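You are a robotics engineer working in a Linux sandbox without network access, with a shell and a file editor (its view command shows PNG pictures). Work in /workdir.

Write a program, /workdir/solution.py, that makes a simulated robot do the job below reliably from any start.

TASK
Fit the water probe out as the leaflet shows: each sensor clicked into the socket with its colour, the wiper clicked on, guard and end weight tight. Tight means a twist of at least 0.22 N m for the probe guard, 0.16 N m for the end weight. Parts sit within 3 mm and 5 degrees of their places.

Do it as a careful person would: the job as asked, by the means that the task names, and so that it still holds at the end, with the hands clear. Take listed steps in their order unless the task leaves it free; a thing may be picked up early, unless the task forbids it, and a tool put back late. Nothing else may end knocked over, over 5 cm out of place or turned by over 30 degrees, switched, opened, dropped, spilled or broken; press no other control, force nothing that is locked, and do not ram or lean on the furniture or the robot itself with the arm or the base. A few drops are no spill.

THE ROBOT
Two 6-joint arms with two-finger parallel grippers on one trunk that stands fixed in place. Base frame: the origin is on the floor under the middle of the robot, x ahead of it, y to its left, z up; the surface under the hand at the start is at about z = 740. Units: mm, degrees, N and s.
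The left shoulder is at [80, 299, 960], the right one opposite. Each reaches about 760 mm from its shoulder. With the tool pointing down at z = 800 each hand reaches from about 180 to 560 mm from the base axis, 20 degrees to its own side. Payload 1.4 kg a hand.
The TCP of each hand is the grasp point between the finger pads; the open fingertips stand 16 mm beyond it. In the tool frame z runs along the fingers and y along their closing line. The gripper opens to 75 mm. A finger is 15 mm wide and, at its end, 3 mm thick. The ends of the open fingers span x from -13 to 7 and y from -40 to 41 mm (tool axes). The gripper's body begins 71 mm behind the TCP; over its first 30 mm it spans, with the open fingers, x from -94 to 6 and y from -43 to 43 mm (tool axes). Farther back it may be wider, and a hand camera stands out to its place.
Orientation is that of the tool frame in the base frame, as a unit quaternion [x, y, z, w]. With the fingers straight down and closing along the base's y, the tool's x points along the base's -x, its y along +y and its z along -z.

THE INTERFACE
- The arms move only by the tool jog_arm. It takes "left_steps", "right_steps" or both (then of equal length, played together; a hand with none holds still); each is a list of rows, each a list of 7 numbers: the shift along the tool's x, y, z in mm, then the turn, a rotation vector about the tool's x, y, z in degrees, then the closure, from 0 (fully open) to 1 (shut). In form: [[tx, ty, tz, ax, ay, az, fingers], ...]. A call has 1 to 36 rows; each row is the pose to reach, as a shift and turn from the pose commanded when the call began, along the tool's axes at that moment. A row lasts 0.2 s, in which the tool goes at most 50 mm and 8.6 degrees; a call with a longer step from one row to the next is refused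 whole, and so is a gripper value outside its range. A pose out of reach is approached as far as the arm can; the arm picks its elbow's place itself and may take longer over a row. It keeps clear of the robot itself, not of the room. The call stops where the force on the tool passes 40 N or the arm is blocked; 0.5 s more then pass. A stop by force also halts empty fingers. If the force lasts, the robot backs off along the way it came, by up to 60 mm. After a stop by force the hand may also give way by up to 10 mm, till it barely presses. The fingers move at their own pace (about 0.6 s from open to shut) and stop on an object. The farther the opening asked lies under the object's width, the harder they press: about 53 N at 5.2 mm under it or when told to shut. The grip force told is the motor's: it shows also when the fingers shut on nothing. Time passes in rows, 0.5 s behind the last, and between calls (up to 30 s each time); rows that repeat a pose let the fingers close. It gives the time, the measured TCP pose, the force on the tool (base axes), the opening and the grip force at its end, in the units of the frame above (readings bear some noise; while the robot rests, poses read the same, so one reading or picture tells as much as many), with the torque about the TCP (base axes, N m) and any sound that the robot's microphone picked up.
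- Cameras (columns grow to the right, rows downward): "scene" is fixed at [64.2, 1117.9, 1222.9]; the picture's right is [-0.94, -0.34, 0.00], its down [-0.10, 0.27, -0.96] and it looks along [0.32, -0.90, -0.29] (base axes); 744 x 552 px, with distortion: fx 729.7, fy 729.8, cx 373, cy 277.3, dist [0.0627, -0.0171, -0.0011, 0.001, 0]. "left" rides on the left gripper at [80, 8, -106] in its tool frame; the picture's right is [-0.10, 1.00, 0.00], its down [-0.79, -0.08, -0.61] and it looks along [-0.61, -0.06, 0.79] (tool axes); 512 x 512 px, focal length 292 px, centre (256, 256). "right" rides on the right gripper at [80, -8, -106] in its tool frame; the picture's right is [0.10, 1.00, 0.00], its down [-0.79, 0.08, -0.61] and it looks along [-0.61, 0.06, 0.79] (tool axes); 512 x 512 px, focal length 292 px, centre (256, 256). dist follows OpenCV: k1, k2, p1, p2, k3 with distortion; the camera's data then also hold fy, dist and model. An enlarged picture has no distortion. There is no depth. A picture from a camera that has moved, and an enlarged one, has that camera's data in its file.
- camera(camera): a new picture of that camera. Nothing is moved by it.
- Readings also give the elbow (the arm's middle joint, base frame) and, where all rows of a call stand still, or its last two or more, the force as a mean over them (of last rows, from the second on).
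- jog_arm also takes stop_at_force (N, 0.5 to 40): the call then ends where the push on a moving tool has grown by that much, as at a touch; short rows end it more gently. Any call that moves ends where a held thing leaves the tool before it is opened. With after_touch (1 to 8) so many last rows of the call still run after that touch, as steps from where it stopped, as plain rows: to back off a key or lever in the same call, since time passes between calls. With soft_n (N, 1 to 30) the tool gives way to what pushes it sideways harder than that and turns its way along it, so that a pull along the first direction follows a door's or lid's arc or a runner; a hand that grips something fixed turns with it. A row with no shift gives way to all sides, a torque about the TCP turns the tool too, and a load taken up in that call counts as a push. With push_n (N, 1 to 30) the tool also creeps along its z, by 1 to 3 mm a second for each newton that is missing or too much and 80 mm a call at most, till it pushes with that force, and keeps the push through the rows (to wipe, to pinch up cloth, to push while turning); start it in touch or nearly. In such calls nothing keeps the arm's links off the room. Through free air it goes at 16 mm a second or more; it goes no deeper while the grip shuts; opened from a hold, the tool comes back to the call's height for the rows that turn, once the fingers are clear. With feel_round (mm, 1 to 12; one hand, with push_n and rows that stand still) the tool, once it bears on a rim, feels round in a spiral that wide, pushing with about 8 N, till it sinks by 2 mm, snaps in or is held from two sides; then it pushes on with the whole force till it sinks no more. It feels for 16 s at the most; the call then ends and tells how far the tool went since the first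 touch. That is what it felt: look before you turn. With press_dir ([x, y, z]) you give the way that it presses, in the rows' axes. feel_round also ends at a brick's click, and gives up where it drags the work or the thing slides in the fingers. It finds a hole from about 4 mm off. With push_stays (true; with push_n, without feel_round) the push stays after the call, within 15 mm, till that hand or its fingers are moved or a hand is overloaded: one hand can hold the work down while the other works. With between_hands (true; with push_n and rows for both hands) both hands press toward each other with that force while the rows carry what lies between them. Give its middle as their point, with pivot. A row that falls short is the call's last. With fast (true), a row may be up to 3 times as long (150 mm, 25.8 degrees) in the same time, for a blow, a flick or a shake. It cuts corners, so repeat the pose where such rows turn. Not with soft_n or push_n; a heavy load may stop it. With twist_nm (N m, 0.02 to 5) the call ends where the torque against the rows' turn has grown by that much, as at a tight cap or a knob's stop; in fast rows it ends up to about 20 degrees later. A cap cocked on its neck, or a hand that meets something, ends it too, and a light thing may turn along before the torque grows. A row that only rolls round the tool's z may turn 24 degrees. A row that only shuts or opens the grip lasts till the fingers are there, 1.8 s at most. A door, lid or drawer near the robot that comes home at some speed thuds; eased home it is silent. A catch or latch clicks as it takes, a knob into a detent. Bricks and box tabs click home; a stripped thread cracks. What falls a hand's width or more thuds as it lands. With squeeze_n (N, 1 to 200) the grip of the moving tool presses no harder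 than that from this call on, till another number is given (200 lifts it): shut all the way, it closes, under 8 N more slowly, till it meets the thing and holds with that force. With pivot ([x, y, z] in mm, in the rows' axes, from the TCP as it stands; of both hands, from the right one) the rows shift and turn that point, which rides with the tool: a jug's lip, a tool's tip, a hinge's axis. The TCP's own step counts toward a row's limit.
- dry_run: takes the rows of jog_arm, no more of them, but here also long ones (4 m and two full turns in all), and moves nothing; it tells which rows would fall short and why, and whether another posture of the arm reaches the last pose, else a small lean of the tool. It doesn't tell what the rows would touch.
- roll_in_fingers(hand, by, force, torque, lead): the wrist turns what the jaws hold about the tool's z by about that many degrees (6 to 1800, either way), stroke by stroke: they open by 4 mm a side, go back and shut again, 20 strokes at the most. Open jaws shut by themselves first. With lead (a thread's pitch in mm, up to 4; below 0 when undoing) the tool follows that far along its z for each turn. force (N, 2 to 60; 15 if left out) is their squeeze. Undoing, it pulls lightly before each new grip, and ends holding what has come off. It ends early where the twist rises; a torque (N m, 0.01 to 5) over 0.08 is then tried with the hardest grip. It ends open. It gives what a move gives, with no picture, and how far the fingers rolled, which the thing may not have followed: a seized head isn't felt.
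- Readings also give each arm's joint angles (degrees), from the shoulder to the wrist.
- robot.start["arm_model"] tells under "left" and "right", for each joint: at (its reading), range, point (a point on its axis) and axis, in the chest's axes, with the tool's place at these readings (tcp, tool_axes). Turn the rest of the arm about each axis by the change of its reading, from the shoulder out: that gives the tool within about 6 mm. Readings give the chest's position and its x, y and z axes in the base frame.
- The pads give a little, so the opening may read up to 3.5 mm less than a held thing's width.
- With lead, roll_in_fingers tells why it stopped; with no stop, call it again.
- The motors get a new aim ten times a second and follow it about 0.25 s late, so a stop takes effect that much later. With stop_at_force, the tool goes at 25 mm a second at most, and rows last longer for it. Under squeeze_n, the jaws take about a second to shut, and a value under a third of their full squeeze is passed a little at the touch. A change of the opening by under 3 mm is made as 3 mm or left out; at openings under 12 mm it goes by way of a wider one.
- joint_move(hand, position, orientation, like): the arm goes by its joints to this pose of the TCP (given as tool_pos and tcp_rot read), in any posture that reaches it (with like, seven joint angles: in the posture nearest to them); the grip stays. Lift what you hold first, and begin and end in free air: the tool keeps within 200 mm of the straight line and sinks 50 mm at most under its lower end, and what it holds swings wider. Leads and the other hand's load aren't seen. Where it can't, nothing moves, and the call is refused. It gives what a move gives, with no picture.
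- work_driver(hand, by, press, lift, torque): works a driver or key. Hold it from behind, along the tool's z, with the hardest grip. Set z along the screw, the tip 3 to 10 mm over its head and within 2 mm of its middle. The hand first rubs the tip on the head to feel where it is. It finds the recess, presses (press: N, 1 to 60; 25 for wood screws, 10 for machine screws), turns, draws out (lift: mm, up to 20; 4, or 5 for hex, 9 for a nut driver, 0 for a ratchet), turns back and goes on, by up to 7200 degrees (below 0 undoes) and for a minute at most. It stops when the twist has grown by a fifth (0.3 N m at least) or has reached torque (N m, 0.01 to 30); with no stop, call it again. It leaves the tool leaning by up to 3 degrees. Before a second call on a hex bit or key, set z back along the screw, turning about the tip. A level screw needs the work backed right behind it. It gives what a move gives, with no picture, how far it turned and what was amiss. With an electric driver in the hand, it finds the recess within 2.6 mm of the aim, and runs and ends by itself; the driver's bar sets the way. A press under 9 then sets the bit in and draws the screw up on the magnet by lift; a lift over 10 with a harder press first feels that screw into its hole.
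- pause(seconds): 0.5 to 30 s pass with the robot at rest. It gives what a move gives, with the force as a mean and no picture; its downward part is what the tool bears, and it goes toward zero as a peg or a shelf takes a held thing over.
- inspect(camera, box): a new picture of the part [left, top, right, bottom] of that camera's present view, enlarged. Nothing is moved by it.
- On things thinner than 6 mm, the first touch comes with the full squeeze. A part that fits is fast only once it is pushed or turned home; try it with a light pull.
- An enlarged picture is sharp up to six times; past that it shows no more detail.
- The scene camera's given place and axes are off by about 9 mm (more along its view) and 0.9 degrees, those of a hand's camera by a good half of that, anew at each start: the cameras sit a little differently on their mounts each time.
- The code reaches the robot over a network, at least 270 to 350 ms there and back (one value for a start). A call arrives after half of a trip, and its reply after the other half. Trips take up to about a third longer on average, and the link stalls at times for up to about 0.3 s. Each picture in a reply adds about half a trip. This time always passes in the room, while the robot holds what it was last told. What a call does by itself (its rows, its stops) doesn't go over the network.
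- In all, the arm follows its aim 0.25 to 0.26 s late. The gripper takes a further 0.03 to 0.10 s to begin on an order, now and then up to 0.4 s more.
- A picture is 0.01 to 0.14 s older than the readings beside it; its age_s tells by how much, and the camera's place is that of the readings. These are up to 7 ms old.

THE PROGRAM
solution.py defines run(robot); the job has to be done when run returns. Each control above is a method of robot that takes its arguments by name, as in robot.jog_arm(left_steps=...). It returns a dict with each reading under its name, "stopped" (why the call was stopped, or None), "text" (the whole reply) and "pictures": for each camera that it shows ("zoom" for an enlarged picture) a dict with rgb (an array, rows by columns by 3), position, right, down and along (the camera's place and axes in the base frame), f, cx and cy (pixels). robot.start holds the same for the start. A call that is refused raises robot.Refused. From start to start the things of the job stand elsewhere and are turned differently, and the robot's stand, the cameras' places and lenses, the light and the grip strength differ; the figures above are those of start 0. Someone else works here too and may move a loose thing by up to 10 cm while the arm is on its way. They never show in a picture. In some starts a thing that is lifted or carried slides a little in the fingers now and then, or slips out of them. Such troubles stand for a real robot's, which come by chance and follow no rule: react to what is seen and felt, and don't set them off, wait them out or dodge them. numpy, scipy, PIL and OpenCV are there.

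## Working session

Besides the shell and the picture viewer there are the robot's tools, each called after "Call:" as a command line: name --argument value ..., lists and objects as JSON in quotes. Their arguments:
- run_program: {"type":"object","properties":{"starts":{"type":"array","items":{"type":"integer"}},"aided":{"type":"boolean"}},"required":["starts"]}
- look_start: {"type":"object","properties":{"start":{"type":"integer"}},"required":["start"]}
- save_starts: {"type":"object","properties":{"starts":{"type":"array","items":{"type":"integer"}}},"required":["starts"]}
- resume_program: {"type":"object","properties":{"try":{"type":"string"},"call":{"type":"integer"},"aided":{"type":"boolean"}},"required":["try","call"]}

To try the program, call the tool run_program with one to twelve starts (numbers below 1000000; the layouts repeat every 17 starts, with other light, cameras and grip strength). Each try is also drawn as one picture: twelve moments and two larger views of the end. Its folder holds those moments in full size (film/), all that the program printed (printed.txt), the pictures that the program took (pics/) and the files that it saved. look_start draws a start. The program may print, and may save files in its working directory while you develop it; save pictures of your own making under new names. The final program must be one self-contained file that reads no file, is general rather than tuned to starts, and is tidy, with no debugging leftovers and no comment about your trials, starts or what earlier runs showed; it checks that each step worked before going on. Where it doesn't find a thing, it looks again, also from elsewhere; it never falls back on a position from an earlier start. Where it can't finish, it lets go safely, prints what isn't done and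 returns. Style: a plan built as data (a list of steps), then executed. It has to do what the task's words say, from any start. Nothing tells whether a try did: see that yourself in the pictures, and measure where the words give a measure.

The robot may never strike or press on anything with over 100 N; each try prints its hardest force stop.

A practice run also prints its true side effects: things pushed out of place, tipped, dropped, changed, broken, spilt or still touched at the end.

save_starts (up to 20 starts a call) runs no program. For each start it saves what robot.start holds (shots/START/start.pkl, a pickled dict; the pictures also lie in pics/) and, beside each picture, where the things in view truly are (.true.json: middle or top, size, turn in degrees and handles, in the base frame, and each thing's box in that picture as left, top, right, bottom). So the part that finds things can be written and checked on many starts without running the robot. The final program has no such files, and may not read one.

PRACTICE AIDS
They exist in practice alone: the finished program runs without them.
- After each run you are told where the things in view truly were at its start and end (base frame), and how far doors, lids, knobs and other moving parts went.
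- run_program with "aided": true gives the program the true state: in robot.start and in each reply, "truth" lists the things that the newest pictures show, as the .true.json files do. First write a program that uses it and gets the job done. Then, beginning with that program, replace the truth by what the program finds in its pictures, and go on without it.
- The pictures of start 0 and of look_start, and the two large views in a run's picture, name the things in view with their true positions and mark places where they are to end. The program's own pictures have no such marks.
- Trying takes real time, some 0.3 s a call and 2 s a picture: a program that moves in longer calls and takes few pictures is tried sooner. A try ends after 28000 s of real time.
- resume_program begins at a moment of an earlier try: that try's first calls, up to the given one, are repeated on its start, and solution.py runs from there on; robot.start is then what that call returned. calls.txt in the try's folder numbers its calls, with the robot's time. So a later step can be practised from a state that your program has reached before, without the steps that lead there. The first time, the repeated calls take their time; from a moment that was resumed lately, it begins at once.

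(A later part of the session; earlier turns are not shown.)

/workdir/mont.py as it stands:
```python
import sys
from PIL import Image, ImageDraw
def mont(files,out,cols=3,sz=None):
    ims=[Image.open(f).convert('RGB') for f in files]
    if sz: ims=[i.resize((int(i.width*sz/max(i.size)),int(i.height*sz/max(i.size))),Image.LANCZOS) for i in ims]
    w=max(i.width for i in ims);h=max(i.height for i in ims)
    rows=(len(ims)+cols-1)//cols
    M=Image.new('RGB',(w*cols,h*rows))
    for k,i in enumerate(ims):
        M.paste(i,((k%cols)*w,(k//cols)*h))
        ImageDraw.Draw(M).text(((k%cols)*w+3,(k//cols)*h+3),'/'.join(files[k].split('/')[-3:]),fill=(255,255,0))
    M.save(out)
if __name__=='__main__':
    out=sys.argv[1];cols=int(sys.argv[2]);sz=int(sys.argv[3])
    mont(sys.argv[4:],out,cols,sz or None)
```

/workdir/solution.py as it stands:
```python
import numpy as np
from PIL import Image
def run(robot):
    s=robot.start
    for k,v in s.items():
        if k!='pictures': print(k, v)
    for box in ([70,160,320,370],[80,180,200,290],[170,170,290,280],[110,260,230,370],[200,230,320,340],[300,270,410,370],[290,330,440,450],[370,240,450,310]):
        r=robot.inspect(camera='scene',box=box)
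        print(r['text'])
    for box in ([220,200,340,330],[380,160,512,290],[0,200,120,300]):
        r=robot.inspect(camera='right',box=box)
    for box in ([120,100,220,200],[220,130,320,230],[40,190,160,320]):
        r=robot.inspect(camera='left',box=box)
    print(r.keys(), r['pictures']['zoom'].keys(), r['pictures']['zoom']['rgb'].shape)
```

View /workdir/tmp/a.png

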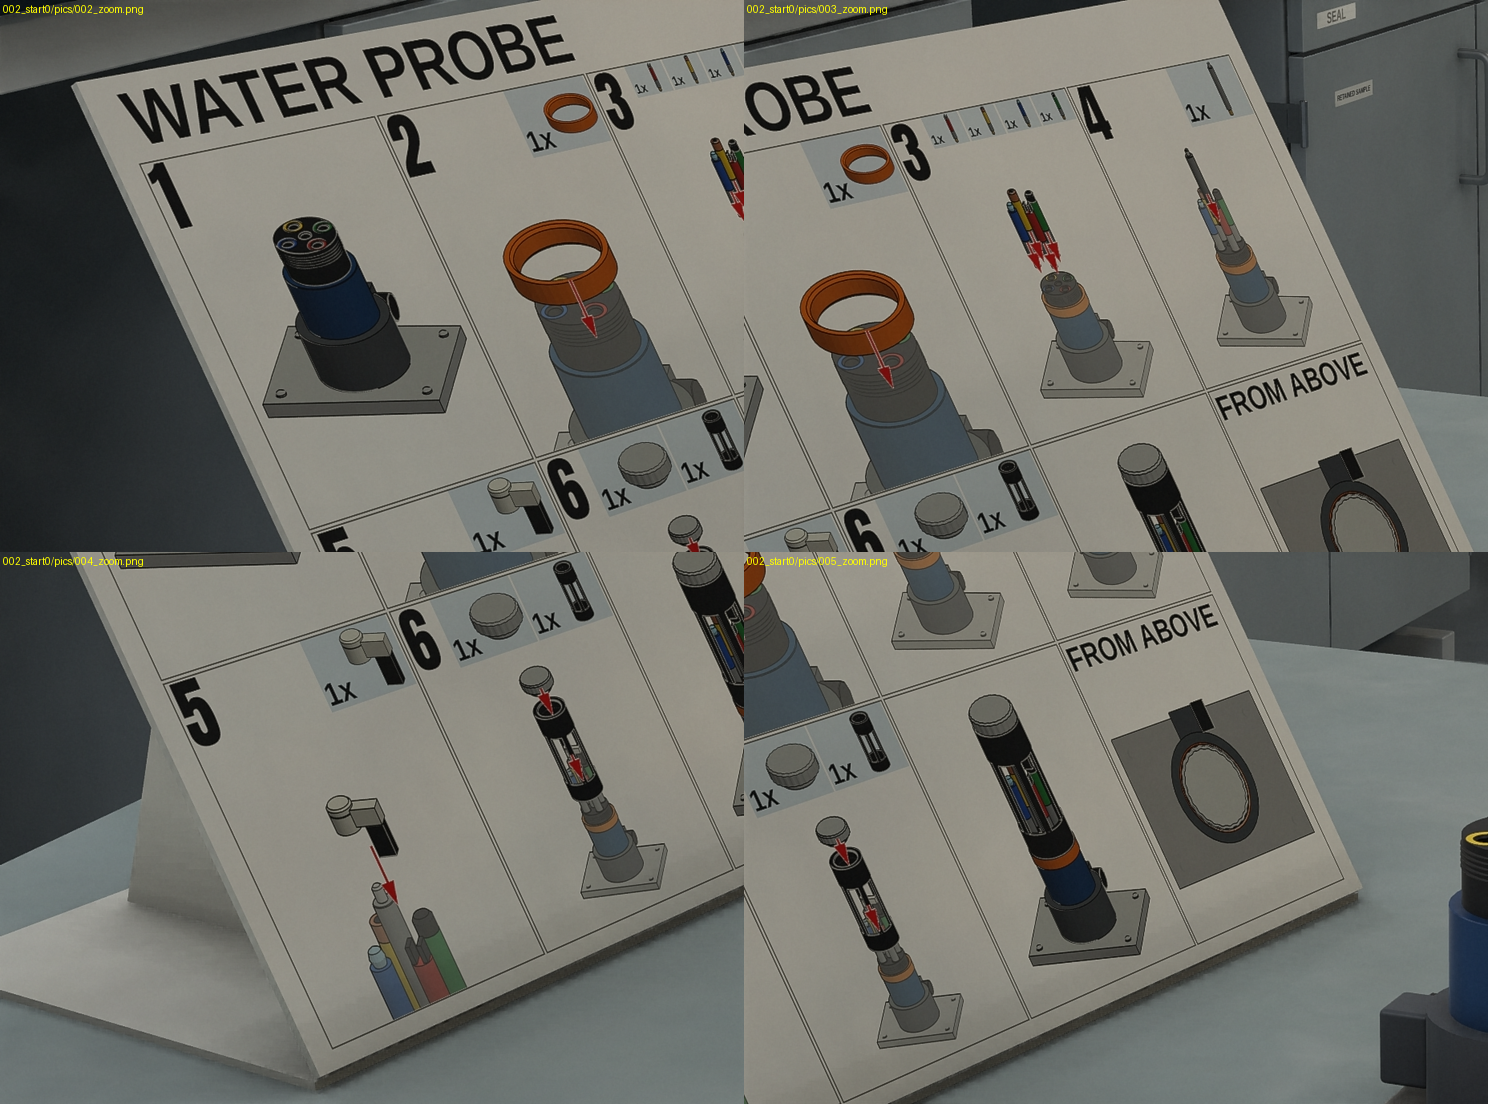

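View /workdir/tmp/b.png

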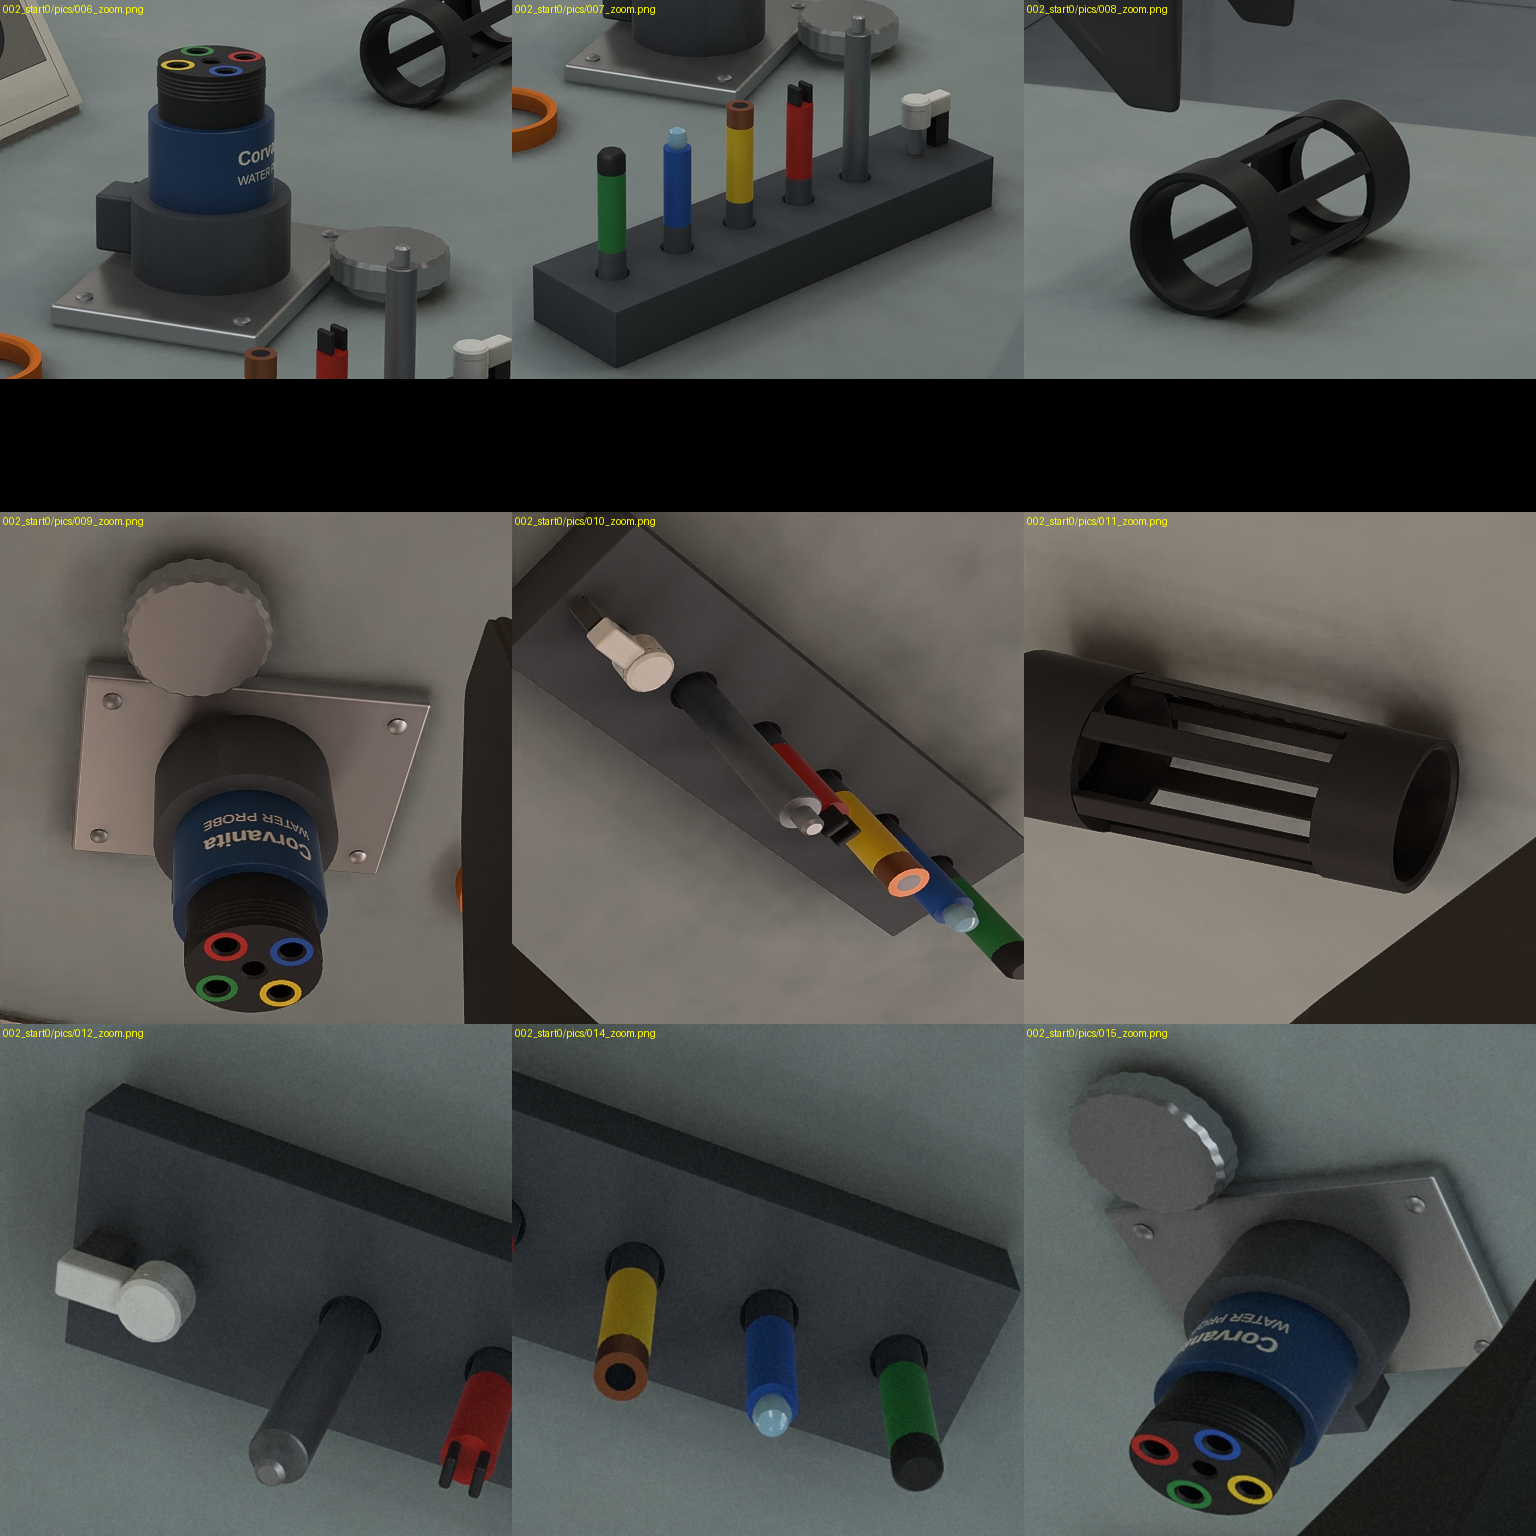

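```bash
cd /workdir; python3 - <<'EOF'
import json,pickle,glob
for s in range(17):
    th={}
    for c in ('scene','left','right'):
        for t in json.load(open(f'shots/{s}/pics/000_{c}.true.json'))['things']:
            th[t['name']]=t
    d=pickle.load(open(f'shots/{s}/start.pkl','rb'))
    print('== start',s,d['left_tool_pos'],d['right_tool_pos'],d['chest position'],d['pictures']['scene']['position'])
    print('   '+'; '.join(f"{n.split()[0][:3]+' '+n.split()[-1][:6]} {[int(v) for v in t['centre']]} y{int(t['yaw'])}"+(f" t{t['tilt']}" if t['tilt']>2 else '') for n,t in th.items()))
EOF
python3 mont.py tmp/a.png 3 600 shots/{1,2,3,4,5,6,7,8,9}/pics/000_scene.png;python3 mont.py tmp/b.png 3 600 shots/{10,11,12,13,14,15,16}/pics/000_scene.png
```

```text
== start 0 [327.7, 284.2, 1010.2] [268.9, -48.1, 1010.5] [0.1, -0.1, 960.1] [  64.2 1117.9 1222.9]
   bum ring [564, 150, 745] y98; gre sensor [425, 318, 783] y-117; blu sensor [409, 286, 783] y-117; yel sensor [392, 254, 783] y-117; red sensor [376, 222, 783] y-117; wip shaft [360, 190, 795] y-117; wip brush [338, 148, 780] y-117; pro guard [497, -343, 769] y-101 t90; end weight [432, -19, 750] y49; sen holder [382, 234, 765] y-117; fun lid [535, 505, 753] y-90; sil bung [470, 565, 753] y-90
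== start 1 [266.3, 457.0, 1010.0] [296.2, -154.2, 1010.4] [-0.1, -0.1, 960.0] [ 308.8 -849.7 1314.6]
   bum ring [406, -75, 745] y-94; gre sensor [581, 258, 783] y-111; blu sensor [568, 225, 783] y-111; yel sensor [555, 191, 783] y-111; red sensor [542, 158, 783] y-111; wip shaft [529, 124, 795] y-111; wip brush [512, 81, 780] y-111; pro guard [328, -255, 769] y126 t90; end weight [666, -392, 750] y-179; sil bung [470, 465, 753] y-90; fil funnel [540, 525, 779] y-90; fun lid [535, 405, 753] y-90; suc flask [505, 647, 795] y-90
== start 2 [251.7, 475.3, 1009.9] [258.9, -88.6, 1010.1] [0.0, 0.1, 960.1] [  424.3 -1249.6  1317.4]
   bum ring [405, -366, 745] y98; gre sensor [593, 307, 783] y-117; blu sensor [577, 275, 783] y-117; yel sensor [561, 242, 783] y-117; red sensor [545, 210, 783] y-117; wip shaft [528, 178, 795] y-117; wip brush [508, 136, 780] y-117; pro guard [535, -234, 769] y-64 t90; end weight [439, -75, 750] y-114; sil bung [520, 565, 753] y-90; fun lid [585, 505, 753] y-90; fil funnel [590, 625, 779] y-90
== start 3 [250.4, 474.6, 1010.4] [304.4, -141.1, 1010.2] [0.1, 0.0, 960.0] [  133.6 -1013.   1465. ]
   bum ring [357, -27, 745] y-64; gre sensor [531, 250, 783] y-112; blu sensor [517, 217, 783] y-112; yel sensor [504, 184, 783] y-112; red sensor [490, 150, 783] y-112; wip shaft [477, 117, 795] y-112; wip brush [460, 74, 780] y-112; pro guard [627, -101, 769] y145 t90; end weight [450, -197, 750] y-59; sil bung [470, 515, 753] y-90; fil funnel [540, 575, 779] y-90; fun lid [535, 455, 753] y-90; suc flask [505, 697, 795] y-90; sen holder [496, 163, 765] y-112
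== start 4 [246.7, 473.6, 1031.9] [258.8, -88.1, 1010.1] [0.3, -0.1, 959.9] [   41.2 -1012.1  1398.1]
   bum ring [523, -282, 745] y63; gre sensor [500, 262, 783] y-103; blu sensor [492, 227, 783] y-103; yel sensor [484, 192, 783] y-103; red sensor [476, 157, 783] y-103; wip shaft [468, 122, 795] y-103; wip brush [457, 76, 780] y-103; pro guard [540, -150, 769] y82 t90; end weight [657, -3, 750] y26; sen holder [479, 171, 765] y-103; fun lid [585, 555, 753] y-90
== start 5 [238.8, 486.7, 1008.9] [261.0, -83.6, 1010.1] [0.1, -0.2, 960.1] [-314.  1471.2 1402.1]
   bum ring [458, -236, 745] y-123; gre sensor [441, 296, 783] y-103; blu sensor [433, 261, 783] y-103; yel sensor [425, 226, 783] y-103; red sensor [417, 191, 783] y-103; wip shaft [408, 156, 795] y-103; wip brush [397, 110, 780] y-103; pro guard [618, 14, 769] y42 t90; end weight [491, -87, 750] y-93; sil bung [470, 665, 753] y-90; fun lid [535, 605, 753] y-90; sen holder [420, 204, 765] y-103; fil funnel [540, 725, 779] y-90
== start 6 [309.7, 126.1, 1010.2] [257.7, -93.0, 1010.0] [0.1, -0.2, 960.0] [ 109.6 -797.  1169.6]
   bum ring [664, 9, 745] y36; gre sensor [432, 258, 783] y-77; blu sensor [440, 223, 783] y-77; yel sensor [448, 188, 783] y-77; red sensor [456, 153, 783] y-77; wip shaft [464, 117, 795] y-77; wip brush [474, 72, 780] y-77; pro guard [489, -191, 769] y-167 t90; end weight [525, -362, 750] y-115; sen holder [453, 166, 765] y-77
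== start 7 [253.0, 466.4, 1009.0] [303.2, -140.3, 1010.3] [0.1, -0.0, 959.8] [ -29.7 -665.9 1156. ]
   bum ring [422, -287, 745] y90; gre sensor [511, 294, 783] y-108; blu sensor [500, 260, 783] y-108; yel sensor [488, 225, 783] y-108; red sensor [477, 191, 783] y-108; wip shaft [466, 157, 795] y-108; wip brush [451, 113, 780] y-108; pro guard [592, -256, 769] y77 t90; end weight [380, -189, 750] y-82; sil bung [470, 565, 753] y-90; fun lid [535, 505, 753] y-90; fil funnel [540, 625, 779] y-90; sen holder [481, 205, 765] y-108; suc flask [505, 747, 795] y-90
== start 8 [299.4, 148.0, 1008.6] [261.8, -76.9, 1010.5] [-0.0, -0.0, 960.1] [  178.6 -1063.2  1330.3]
   bum ring [401, 19, 745] y-25; gre sensor [421, 316, 783] y-94; blu sensor [419, 280, 783] y-94; yel sensor [416, 244, 783] y-94; red sensor [414, 208, 783] y-94; wip shaft [411, 172, 795] y-94; wip brush [408, 126, 780] y-94; pro guard [360, -226, 769] y165 t90; end weight [560, -245, 750] y71; sen holder [415, 222, 765] y-94; pro leafle [704, 75, 873] y-84
== start 9 [314.6, 239.6, 1010.2] [265.7, -62.1, 1010.5] [0.1, -0.0, 960.1] [  -2.8  742.1 1110.3]
   bum ring [387, -39, 745] y122; gre sensor [452, 284, 783] y-129; blu sensor [429, 256, 783] y-129; yel sensor [407, 228, 783] y-129; red sensor [384, 200, 783] y-129; wip shaft [361, 172, 795] y-129; wip brush [332, 136, 780] y-129; pro guard [550, -159, 769] y-170 t90; end weight [622, 64, 750] y3; sen holder [393, 211, 765] y-129
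== start 10 [269.1, 418.1, 1010.0] [399.7, -300.6, 884.2] [-0.1, -0.0, 960.1] [ 599.7 -639.8 1316.5]
   bum ring [528, 7, 745] y142; gre sensor [302, 602, 783] y-67; blu sensor [316, 569, 783] y-67; yel sensor [330, 536, 783] y-67; red sensor [344, 502, 783] y-67; wip shaft [357, 469, 795] y-67; wip brush [376, 426, 780] y-67; pro guard [556, 227, 769] y-156 t90; end weight [512, 433, 750] y-138; sen holder [338, 515, 765] y-67; fun lid [92, 665, 753] y-45; sil bung [4, 661, 753] y-45
== start 11 [247.1, 477.3, 1010.0] [264.9, -67.5, 1009.9] [-0.3, -0.1, 960.0] [ 104.  -739.4 1177.9]
   bum ring [686, -13, 745] y112; gre sensor [550, 300, 783] y-123; blu sensor [530, 270, 783] y-123; yel sensor [510, 240, 783] y-123; red sensor [491, 210, 783] y-123; wip shaft [471, 180, 795] y-123; wip brush [445, 141, 780] y-123; pro guard [526, -207, 769] y173 t90; end weight [420, -316, 750] y-10; sil bung [520, 515, 753] y-90; fil funnel [590, 575, 779] y-90; fun lid [585, 455, 753] y-90; sen holder [498, 222, 765] y-123; suc flask [555, 697, 795] y-90
== start 12 [278.3, 436.9, 1008.2] [326.4, -221.8, 1010.6] [-0.1, 0.0, 960.1] [  49.9 -849.6 1195.8]
   bum ring [451, -437, 745] y-137; gre sensor [459, 266, 783] y-92; blu sensor [458, 230, 783] y-92; yel sensor [457, 194, 783] y-92; red sensor [455, 158, 783] y-92; wip shaft [454, 122, 795] y-92; wip brush [452, 75, 780] y-92; pro guard [602, -227, 769] y50 t90; end weight [447, -314, 750] y-51; sil bung [520, 515, 753] y-90; fun lid [585, 455, 753] y-90; sen holder [456, 172, 765] y-92; fil funnel [590, 575, 779] y-90; suc flask [555, 697, 795] y-90
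== start 13 [209.0, 512.0, 1010.4] [269.7, -42.2, 1010.5] [0.0, 0.1, 960.1] [  228.5 -1041.1  1329.3]
   bum ring [342, 104, 745] y-58; gre sensor [490, 345, 783] y-86; blu sensor [492, 309, 783] y-86; yel sensor [495, 273, 783] y-86; red sensor [497, 237, 783] y-86; wip shaft [500, 201, 795] y-86; wip brush [503, 155, 780] y-86; pro guard [601, -195, 769] y76 t90; end weight [623, -9, 750] y-38; sil bung [470, 615, 753] y-90; fun lid [535, 555, 753] y-90; fil funnel [540, 675, 779] y-90; sen holder [496, 251, 765] y-86
== start 14 [157.9, 545.7, 1009.6] [399.4, -299.5, 884.5] [0.0, -0.1, 959.7] [ 797.2 -559.6 1328. ]
   bum ring [624, 99, 745] y-109; gre sensor [327, 582, 783] y-45; blu sensor [353, 556, 783] y-45; yel sensor [378, 531, 783] y-45; red sensor [404, 505, 783] y-45; wip shaft [429, 480, 795] y-45; wip brush [462, 447, 780] y-45; pro guard [568, 272, 769] y107 t90; end weight [318, 211, 750] y52; fun lid [92, 735, 753] y-45; sil bung [4, 732, 753] y-45; sen holder [394, 515, 765] y-45; fil funnel [11, 824, 779] y-45
== start 15 [238.1, 492.9, 1010.4] [265.3, -67.1, 1010.1] [-0.0, 0.1, 960.1] [ 290.4 -770.7 1237.7]
   bum ring [580, -181, 745] y-71; gre sensor [436, 372, 783] y-59; blu sensor [455, 341, 783] y-59; yel sensor [474, 310, 783] y-59; red sensor [493, 279, 783] y-59; wip shaft [511, 249, 795] y-59; wip brush [536, 209, 780] y-59; pro guard [611, -53, 769] y21 t90; end weight [371, -285, 750] y-47; sil bung [520, 615, 753] y-90; sen holder [485, 291, 765] y-59; fun lid [585, 555, 753] y-90
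== start 16 [271.4, 451.1, 1009.5] [288.4, -168.0, 1010.2] [-0.1, -0.0, 959.9] [ 182.4 -884.3 1154.1]
   bum ring [603, -249, 745] y18; gre sensor [437, 287, 783] y-82; blu sensor [442, 251, 783] y-82; yel sensor [447, 215, 783] y-82; red sensor [451, 180, 783] y-82; wip shaft [456, 144, 795] y-82; wip brush [462, 98, 780] y-82; pro guard [424, -241, 769] y57 t90; end weight [527, -431, 750] y-124; sil bung [520, 515, 753] y-90; sen holder [450, 194, 765] y-82; fun lid [585, 455, 753] y-90; fil funnel [590, 575, 779] y-90; suc flask [555, 697, 795] y-90
```

View /workdir/tmp/a.png

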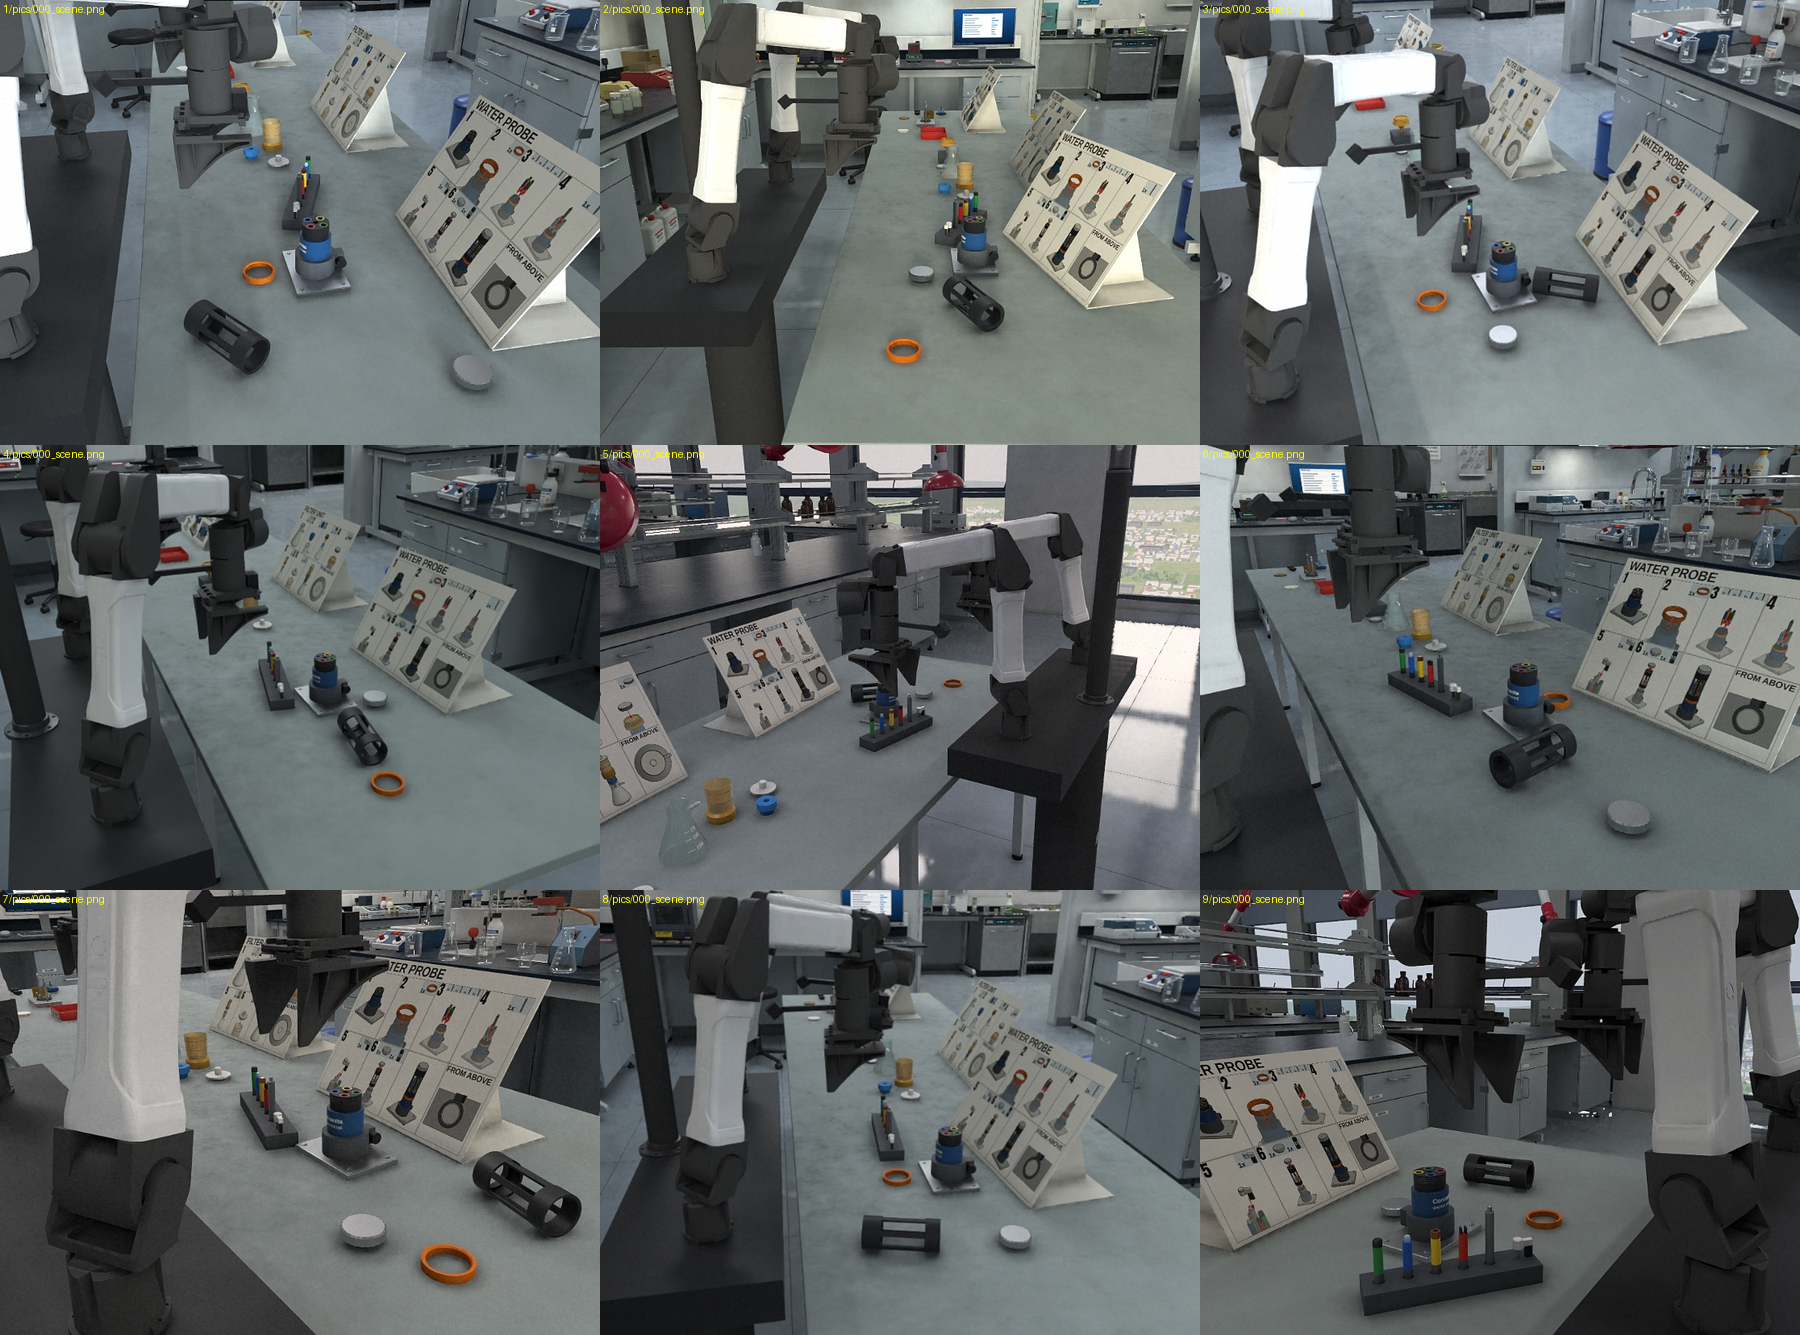

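View /workdir/tmp/b.png

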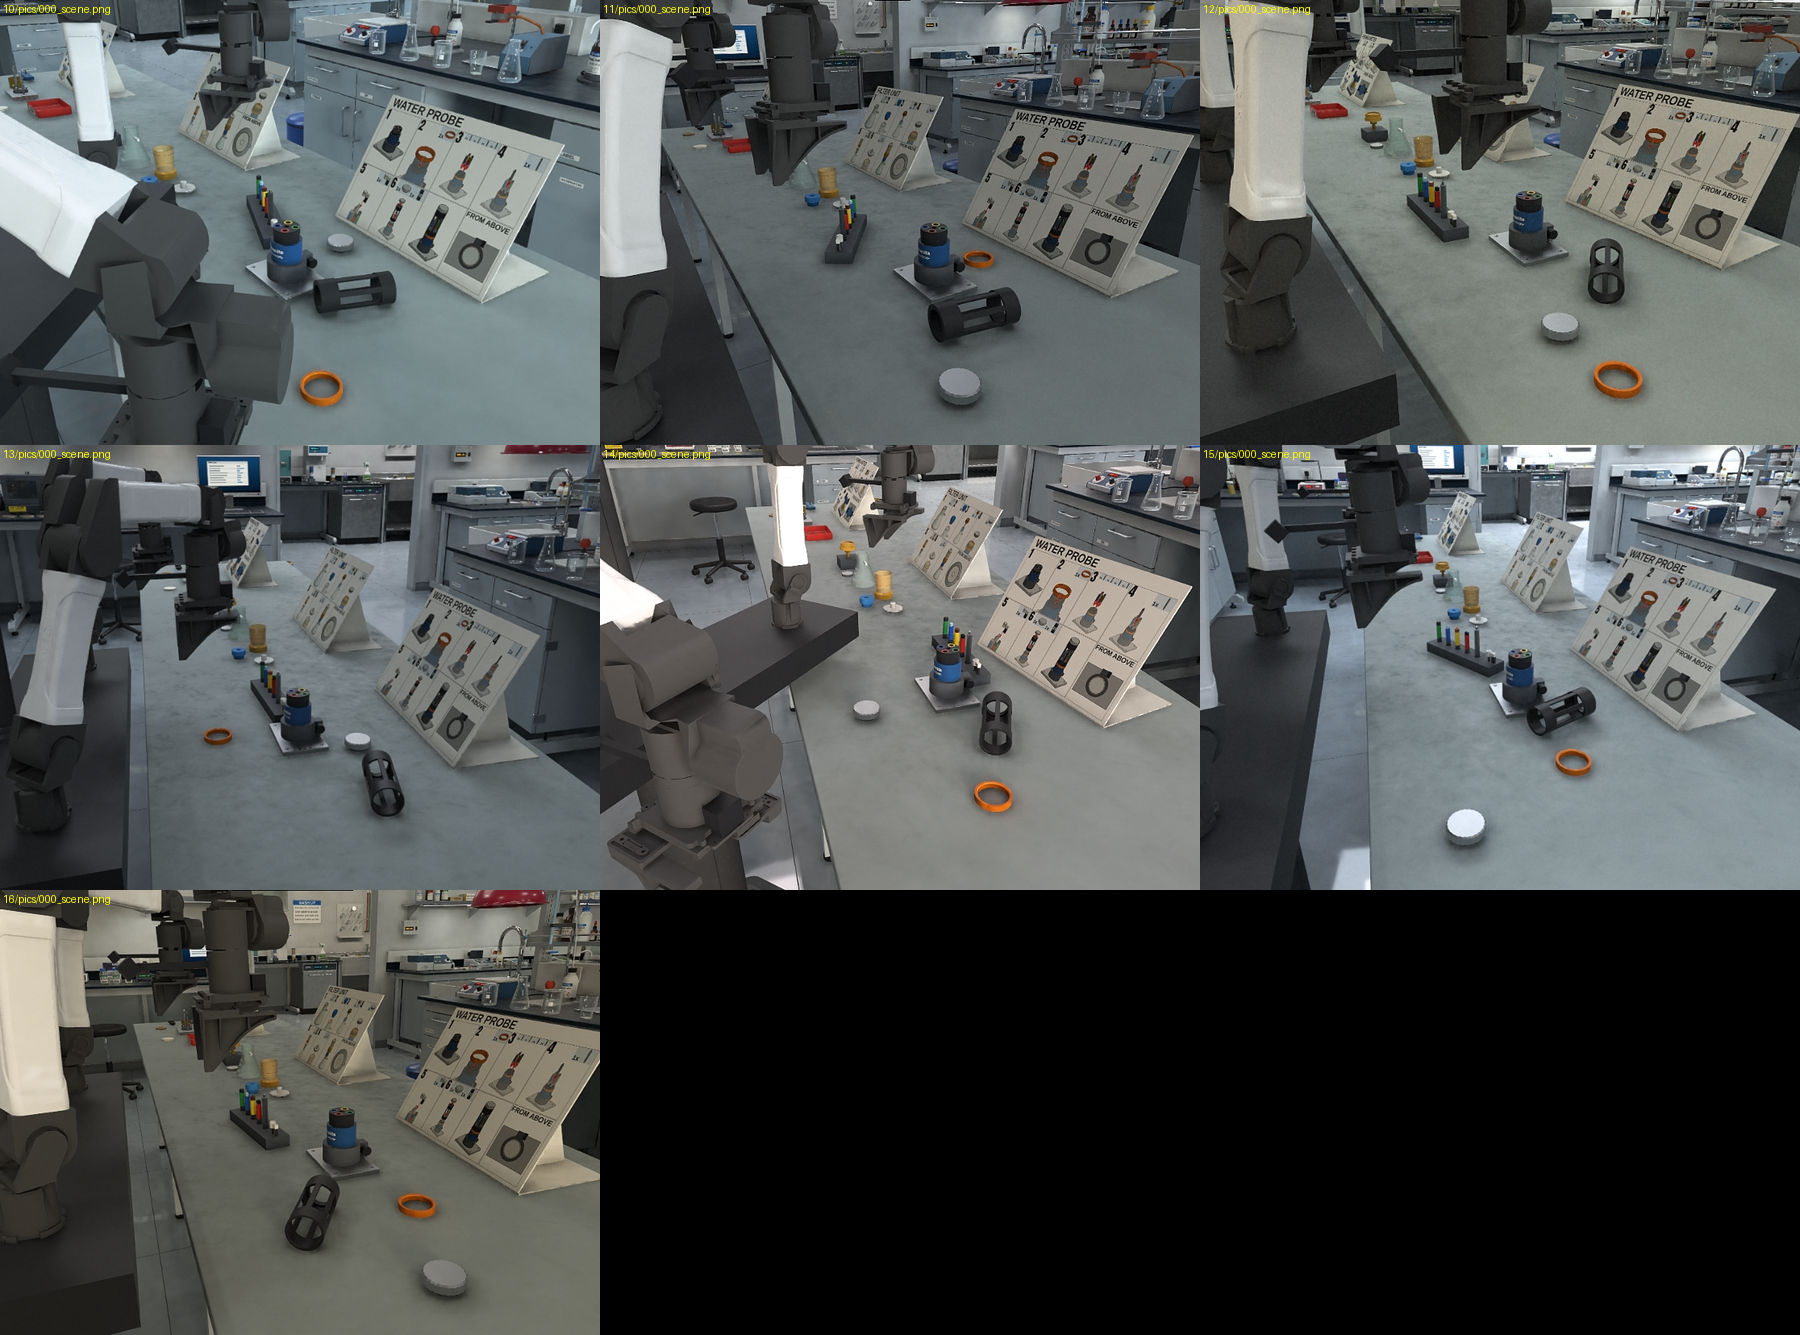

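```bash
cd /workdir; cat > lib0.py <<'EOF'
import numpy as np, json, pickle, cv2
from PIL import Image
from scipy.spatial.transform import Rotation as Rot
def load_start(s): return pickle.load(open(f'shots/{s}/start.pkl','rb'))
def truth(s):
    th={}
    for c in ('scene','left','right'):
        for t in json.load(open(f'shots/{s}/pics/000_{c}.true.json'))['things']: th[t['name']]=t
    return th
def load_pic(path):
    d=json.load(open(path[:-4]+'.json')); d['rgb']=np.array(Image.open(path).convert('RGB')); return d
def camR(p): return np.array([p['right'],p['down'],p['along']],float)
def ray(p,u,v):
    K=np.array([[p['f'],0,p['cx']],[0,p.get('fy',p['f']),p['cy']],[0,0,1.]])
    xy=cv2.undistortPoints(np.array([[[u,v]]],float),K,np.array(p.get('dist',[0,0,0,0,0]),float))[0,0]
    d=camR(p).T@np.array([xy[0],xy[1],1]); return d/np.linalg.norm(d)
def on_z(p,u,v,z):
    d=ray(p,u,v);o=np.array(p['position'],float); return o+d*(z-o[2])/d[2]
EOF
python3 - <<'EOF'
from lib0 import *
for s in range(17):
    d=load_start(s); p=d['pictures']['scene']
    hsv=cv2.cvtColor(p['rgb'],cv2.COLOR_RGB2HSV)
    m=((hsv[...,0]>98)&(hsv[...,0]<115)&(hsv[...,1]>130)&(hsv[...,2]>25)).astype(np.uint8)
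    m=cv2.morphologyEx(m,cv2.MORPH_CLOSE,np.ones((5,5)))
    n,l,st,c=cv2.connectedComponentsWithStats(m)
    out=[]
    for i in range(1,n):
        if st[i,4]>150:
            P=on_z(p,*c[i],805)
            if 250<P[0]<680 and -200<P[1]<480: out.append((P[:2].round(),st[i,4], 'dL',np.hypot(P[0]-60,P[1]-300).round(),'dR',np.hypot(P[0]-60,P[1]+300).round()))
    print(s,out,p['rgb'].shape,p['f'], d['pictures']['left']['f'], d['pictures']['left'].get('dist'))
    if s in(0,10): print(d['arm_model']['left']['point'],d['chest axes'], d['right_joint angles'])
EOF
```

```text
0 [(array([508.,  30.]), np.int32(582), 'dL', np.float64(523.0), 'dR', np.float64(557.0)), (array([405., 306.]), np.int32(190), 'dL', np.float64(345.0), 'dR', np.float64(698.0))] (552, 744, 3) 729.7 292.2 None
[[60.0, 300.0, -40.9], [80.0, 298.9, 0.0], [80.0, 298.9, 0.0], [121.3, 296.8, 260.7], [371.4, 283.9, 290.4], [410.9, 281.9, 216.4], [371.5, 284.0, 181.1]] [[1.0, -0.0004, 0.0], [0.0004, 1.0, 0.0], [0.0, 0.0, 1.0]] [44.8, 19.4, 0.0, 74.8, 85.6, 89.8, 44.7]
1 [(array([441., 382.]), np.int32(256), 'dL', np.float64(390.0), 'dR', np.float64(781.0)), (array([498., -91.]), np.int32(876), 'dL', np.float64(587.0), 'dR', np.float64(485.0))] (552, 744, 3) 642.5 292.2 None
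2 [(array([533., 411.]), np.int32(160), 'dL', np.float64(486.0), 'dR', np.float64(854.0)), (array([577.,   1.]), np.int32(585), 'dL', np.float64(597.0), 'dR', np.float64(599.0))] (552, 744, 3) 729.7 292.2 None
3 [(array([489., -69.]), np.int32(619), 'dL', np.float64(566.0), 'dR', np.float64(487.0))] (552, 744, 3) 729.7 292.2 None
4 [(array([560.,  76.]), np.int32(574), 'dL', np.float64(548.0), 'dR', np.float64(626.0))] (552, 744, 3) 729.7 292.2 None
5 [(array([529.,  95.]), np.int32(319), 'dL', np.float64(511.0), 'dR', np.float64(613.0))] (552, 744, 3) 729.7 292.2 None
6 [(array([500., 403.]), np.int32(247), 'dL', np.float64(452.0), 'dR', np.float64(829.0)), (array([576., -41.]), np.int32(1008), 'dL', np.float64(619.0), 'dR', np.float64(578.0))] (552, 744, 3) 641.4 292.2 None
7 [(array([437., 411.]), np.int32(184), 'dL', np.float64(393.0), 'dR', np.float64(804.0)), (array([526.,  -1.]), np.int32(1199), 'dL', np.float64(555.0), 'dR', np.float64(554.0))] (552, 744, 3) 728.2 292.2 None
8 [(array([442., 431.]), np.int32(184), 'dL', np.float64(404.0), 'dR', np.float64(825.0)), (array([498., -13.]), np.int32(629), 'dL', np.float64(538.0), 'dR', np.float64(524.0))] (552, 744, 3) 729.7 292.2 None
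9 [(array([485., 150.]), np.int32(1303), 'dL', np.float64(451.0), 'dR', np.float64(619.0)), (array([405., 291.]), np.int32(399), 'dL', np.float64(345.0), 'dR', np.float64(684.0))] (552, 744, 3) 670.0 292.2 None
10 [(array([435., 253.]), np.int32(919), 'dL', np.float64(378.0), 'dR', np.float64(668.0))] (552, 744, 3) 722.5 292.2 None
[[60.0, 300.0, -40.9], [78.2, 308.4, 0.0], [78.2, 308.4, 0.0], [85.9, 312.0, 263.9], [313.6, 417.4, 290.3], [349.3, 434.0, 216.2], [313.4, 417.6, 181.0]] [[1.0, 0.0, 0.0], [0.0, 1.0, 0.0], [0.0, 0.0, 1.0]] [0.0, 27.1, 0.0, 92.8, 59.8, 90.1, -0.1]
11 [(array([438., 335.]), np.int32(232), 'dL', np.float64(380.0), 'dR', np.float64(739.0)), (array([532., -66.]), np.int32(959), 'dL', np.float64(597.0), 'dR', np.float64(527.0))] (552, 744, 3) 602.4 292.2 None
12 [(array([449., 281.]), np.int32(223), 'dL', np.float64(390.0), 'dR', np.float64(699.0)), (array([ 530., -103.]), np.int32(771), 'dL', np.float64(619.0), 'dR', np.float64(509.0))] (552, 744, 3) 678.7 292.2 None
13 [(array([447., 454.]), np.int32(180), 'dL', np.float64(417.0), 'dR', np.float64(848.0)), (array([506.,  34.]), np.int32(633), 'dL', np.float64(519.0), 'dR', np.float64(557.0))] (552, 744, 3) 729.7 292.2 None
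14 [(array([424., 325.]), np.int32(661), 'dL', np.float64(365.0), 'dR', np.float64(723.0))] (552, 744, 3) 654.7 292.2 None
15 [(array([489., 435.]), np.int32(168), 'dL', np.float64(449.0), 'dR', np.float64(851.0)), (array([552.,  22.]), np.int32(683), 'dL', np.float64(565.0), 'dR', np.float64(587.0))] (552, 744, 3) 565.0 292.2 None
16 [(array([475., 230.]), np.int32(268), 'dL', np.float64(421.0), 'dR', np.float64(673.0)), (array([ 561., -100.]), np.int32(755), 'dL', np.float64(641.0), 'dR', np.float64(539.0))] (552, 744, 3) 618.8 292.2 None
```

```bash
cd /workdir; cat > exp_base.py <<'EOF'
import numpy as np, pickle, os, time
from scipy.spatial.transform import Rotation as Rot
np.set_printoptions(precision=2,suppress=True,linewidth=200)
def pitched(az,pitch,roll=0):
    a,p=np.radians([az,pitch])
    h=np.array([np.cos(a),np.sin(a),0]); z=h*np.sin(p)+np.array([0,0,-np.cos(p)])
    y=np.array([-h[1],h[0],0]); R=np.column_stack([np.cross(y,z),y,z])
    return R@Rot.from_euler('z',roll,degrees=True).as_matrix()
class Bot:
    def __init__(s,robot):
        s.r=robot; s.last=robot.start; s.cmd={}; s.grip={'left':0.,'right':0.}; s.log=[]
        for h in('left','right'): s.cmd[h]=s.pose(h)
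    def pose(s,h): return np.array(s.last[h+'_tool_pos']),Rot.from_quat(s.last[h+'_tcp_rot']).as_matrix()
    def note(s,r,tag=''):
        if 'left_tool_pos' in r: s.last=r
        s.log.append((tag,dict(r),{k:(v[0].copy(),v[1].copy()) for k,v in s.cmd.items()})); return r
    def move(s,h,p=None,R=None,grip=None,step=40,ang=7,hold=0,tag='',**kw):
        p0,R0=s.cmd[h]; p=p0 if p is None else np.array(p,float); R=R0 if R is None else R
        if grip is not None: s.grip[h]=grip
        d=R0.T@(p-p0); w=Rot.from_matrix(R0.T@R).as_rotvec(degrees=True)
        n=int(max(1,np.ceil(np.linalg.norm(d)/step),np.ceil(np.linalg.norm(w)/ang)))
        n=min(n,36-hold)
        rows=[[*(d*k/n),*(w*k/n),s.grip[h]] for k in range(1,n+1)]; rows+=[rows[-1]]*hold
        r=s.r.jog_arm(**{h+'_steps':[[float(x) for x in q] for q in rows]},**kw)
        s.cmd[h]=(p,R); s.note(r,tag)
        pm,Rm=s.pose(h)
        print(tag,h,'t',r['t'],'cmd',p,'err',pm-p,'rot',Rot.from_matrix(Rm@R.T).as_rotvec(degrees=True),'F',r[h+'_wrist_force'],'T',r[h+'_wrist_torque'],'q',r[h+'_joint angles'],'gap',r[h+'_finger_gap'],r['stopped'],list(r['pictures']))
        return r
    def zoom(s,cam,box,tag=''):
        return s.note(s.r.inspect(camera=cam,box=[int(b) for b in box]),tag)['pictures']['zoom']
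    def shot(s,cam,tag=''):
        return s.note(s.r.camera(camera=cam),tag)['pictures'][cam]
    def save(s,name='log.pkl'): pickle.dump(s.log,open(name,'wb'))
def proj(p,X):
    c=np.array([p['right'],p['down'],p['along']])@(np.array(X,float)-p['position'])
    return np.array([p['cx']+p['f']*c[0]/c[2],p['cy']+p['f']*c[1]/c[2]])
def boxat(p,X,half):
    u=proj(p,X); return [u[0]-half,u[1]-half,u[0]+half,u[1]+half]
EOF
cat > exp1.py <<'EOF'
def run(robot):
    print(os.getcwd(), os.listdir('.'), os.path.exists('/workdir/lib0.py'))
    b=Bot(robot)
    sc=robot.start['pictures']['scene']
    b.zoom('scene',[280,40,460,270],'grip')
    b.move('right',[300,-300,1010],pitched(0,0))
    P=np.array([508,30,850.]); az=np.degrees(np.arctan2(P[1]-300,P[0]-60))
    hd=np.array([np.cos(np.radians(az)),np.sin(np.radians(az)),0])
    for pitch,off,z in ((10,-130,950),(30,-60,930),(45,0,930),(60,0,930)):
        r=b.move('left',P+hd*off+[0,0,z-850],pitched(az,pitch),tag=f'p{pitch}')
        print(r['text'])
        p=r['pictures'].get('left') or b.shot('left')
        b.zoom('left',boxat(p,P,50),'probe')
        b.zoom('scene',boxat(sc,b.pose('left')[0]+[0,0,30],90),'grip')
    p0=b.cmd['left'][0].copy()
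    for k in range(1,7): b.move('left',p0+[0,0,k*1.0],tag='z+')
    for k in range(5,-1,-1): b.move('left',p0+[0,0,k*1.0],tag='z-')
    for k in range(1,7): b.move('left',p0+[0,k*1.0,0],tag='y+')
    for k in range(5,-1,-1): b.move('left',p0+[0,k*1.0,0],tag='y-')
    b.save()
EOF
cat exp_base.py exp1.py > solution.py
```

```text
(no output)
```

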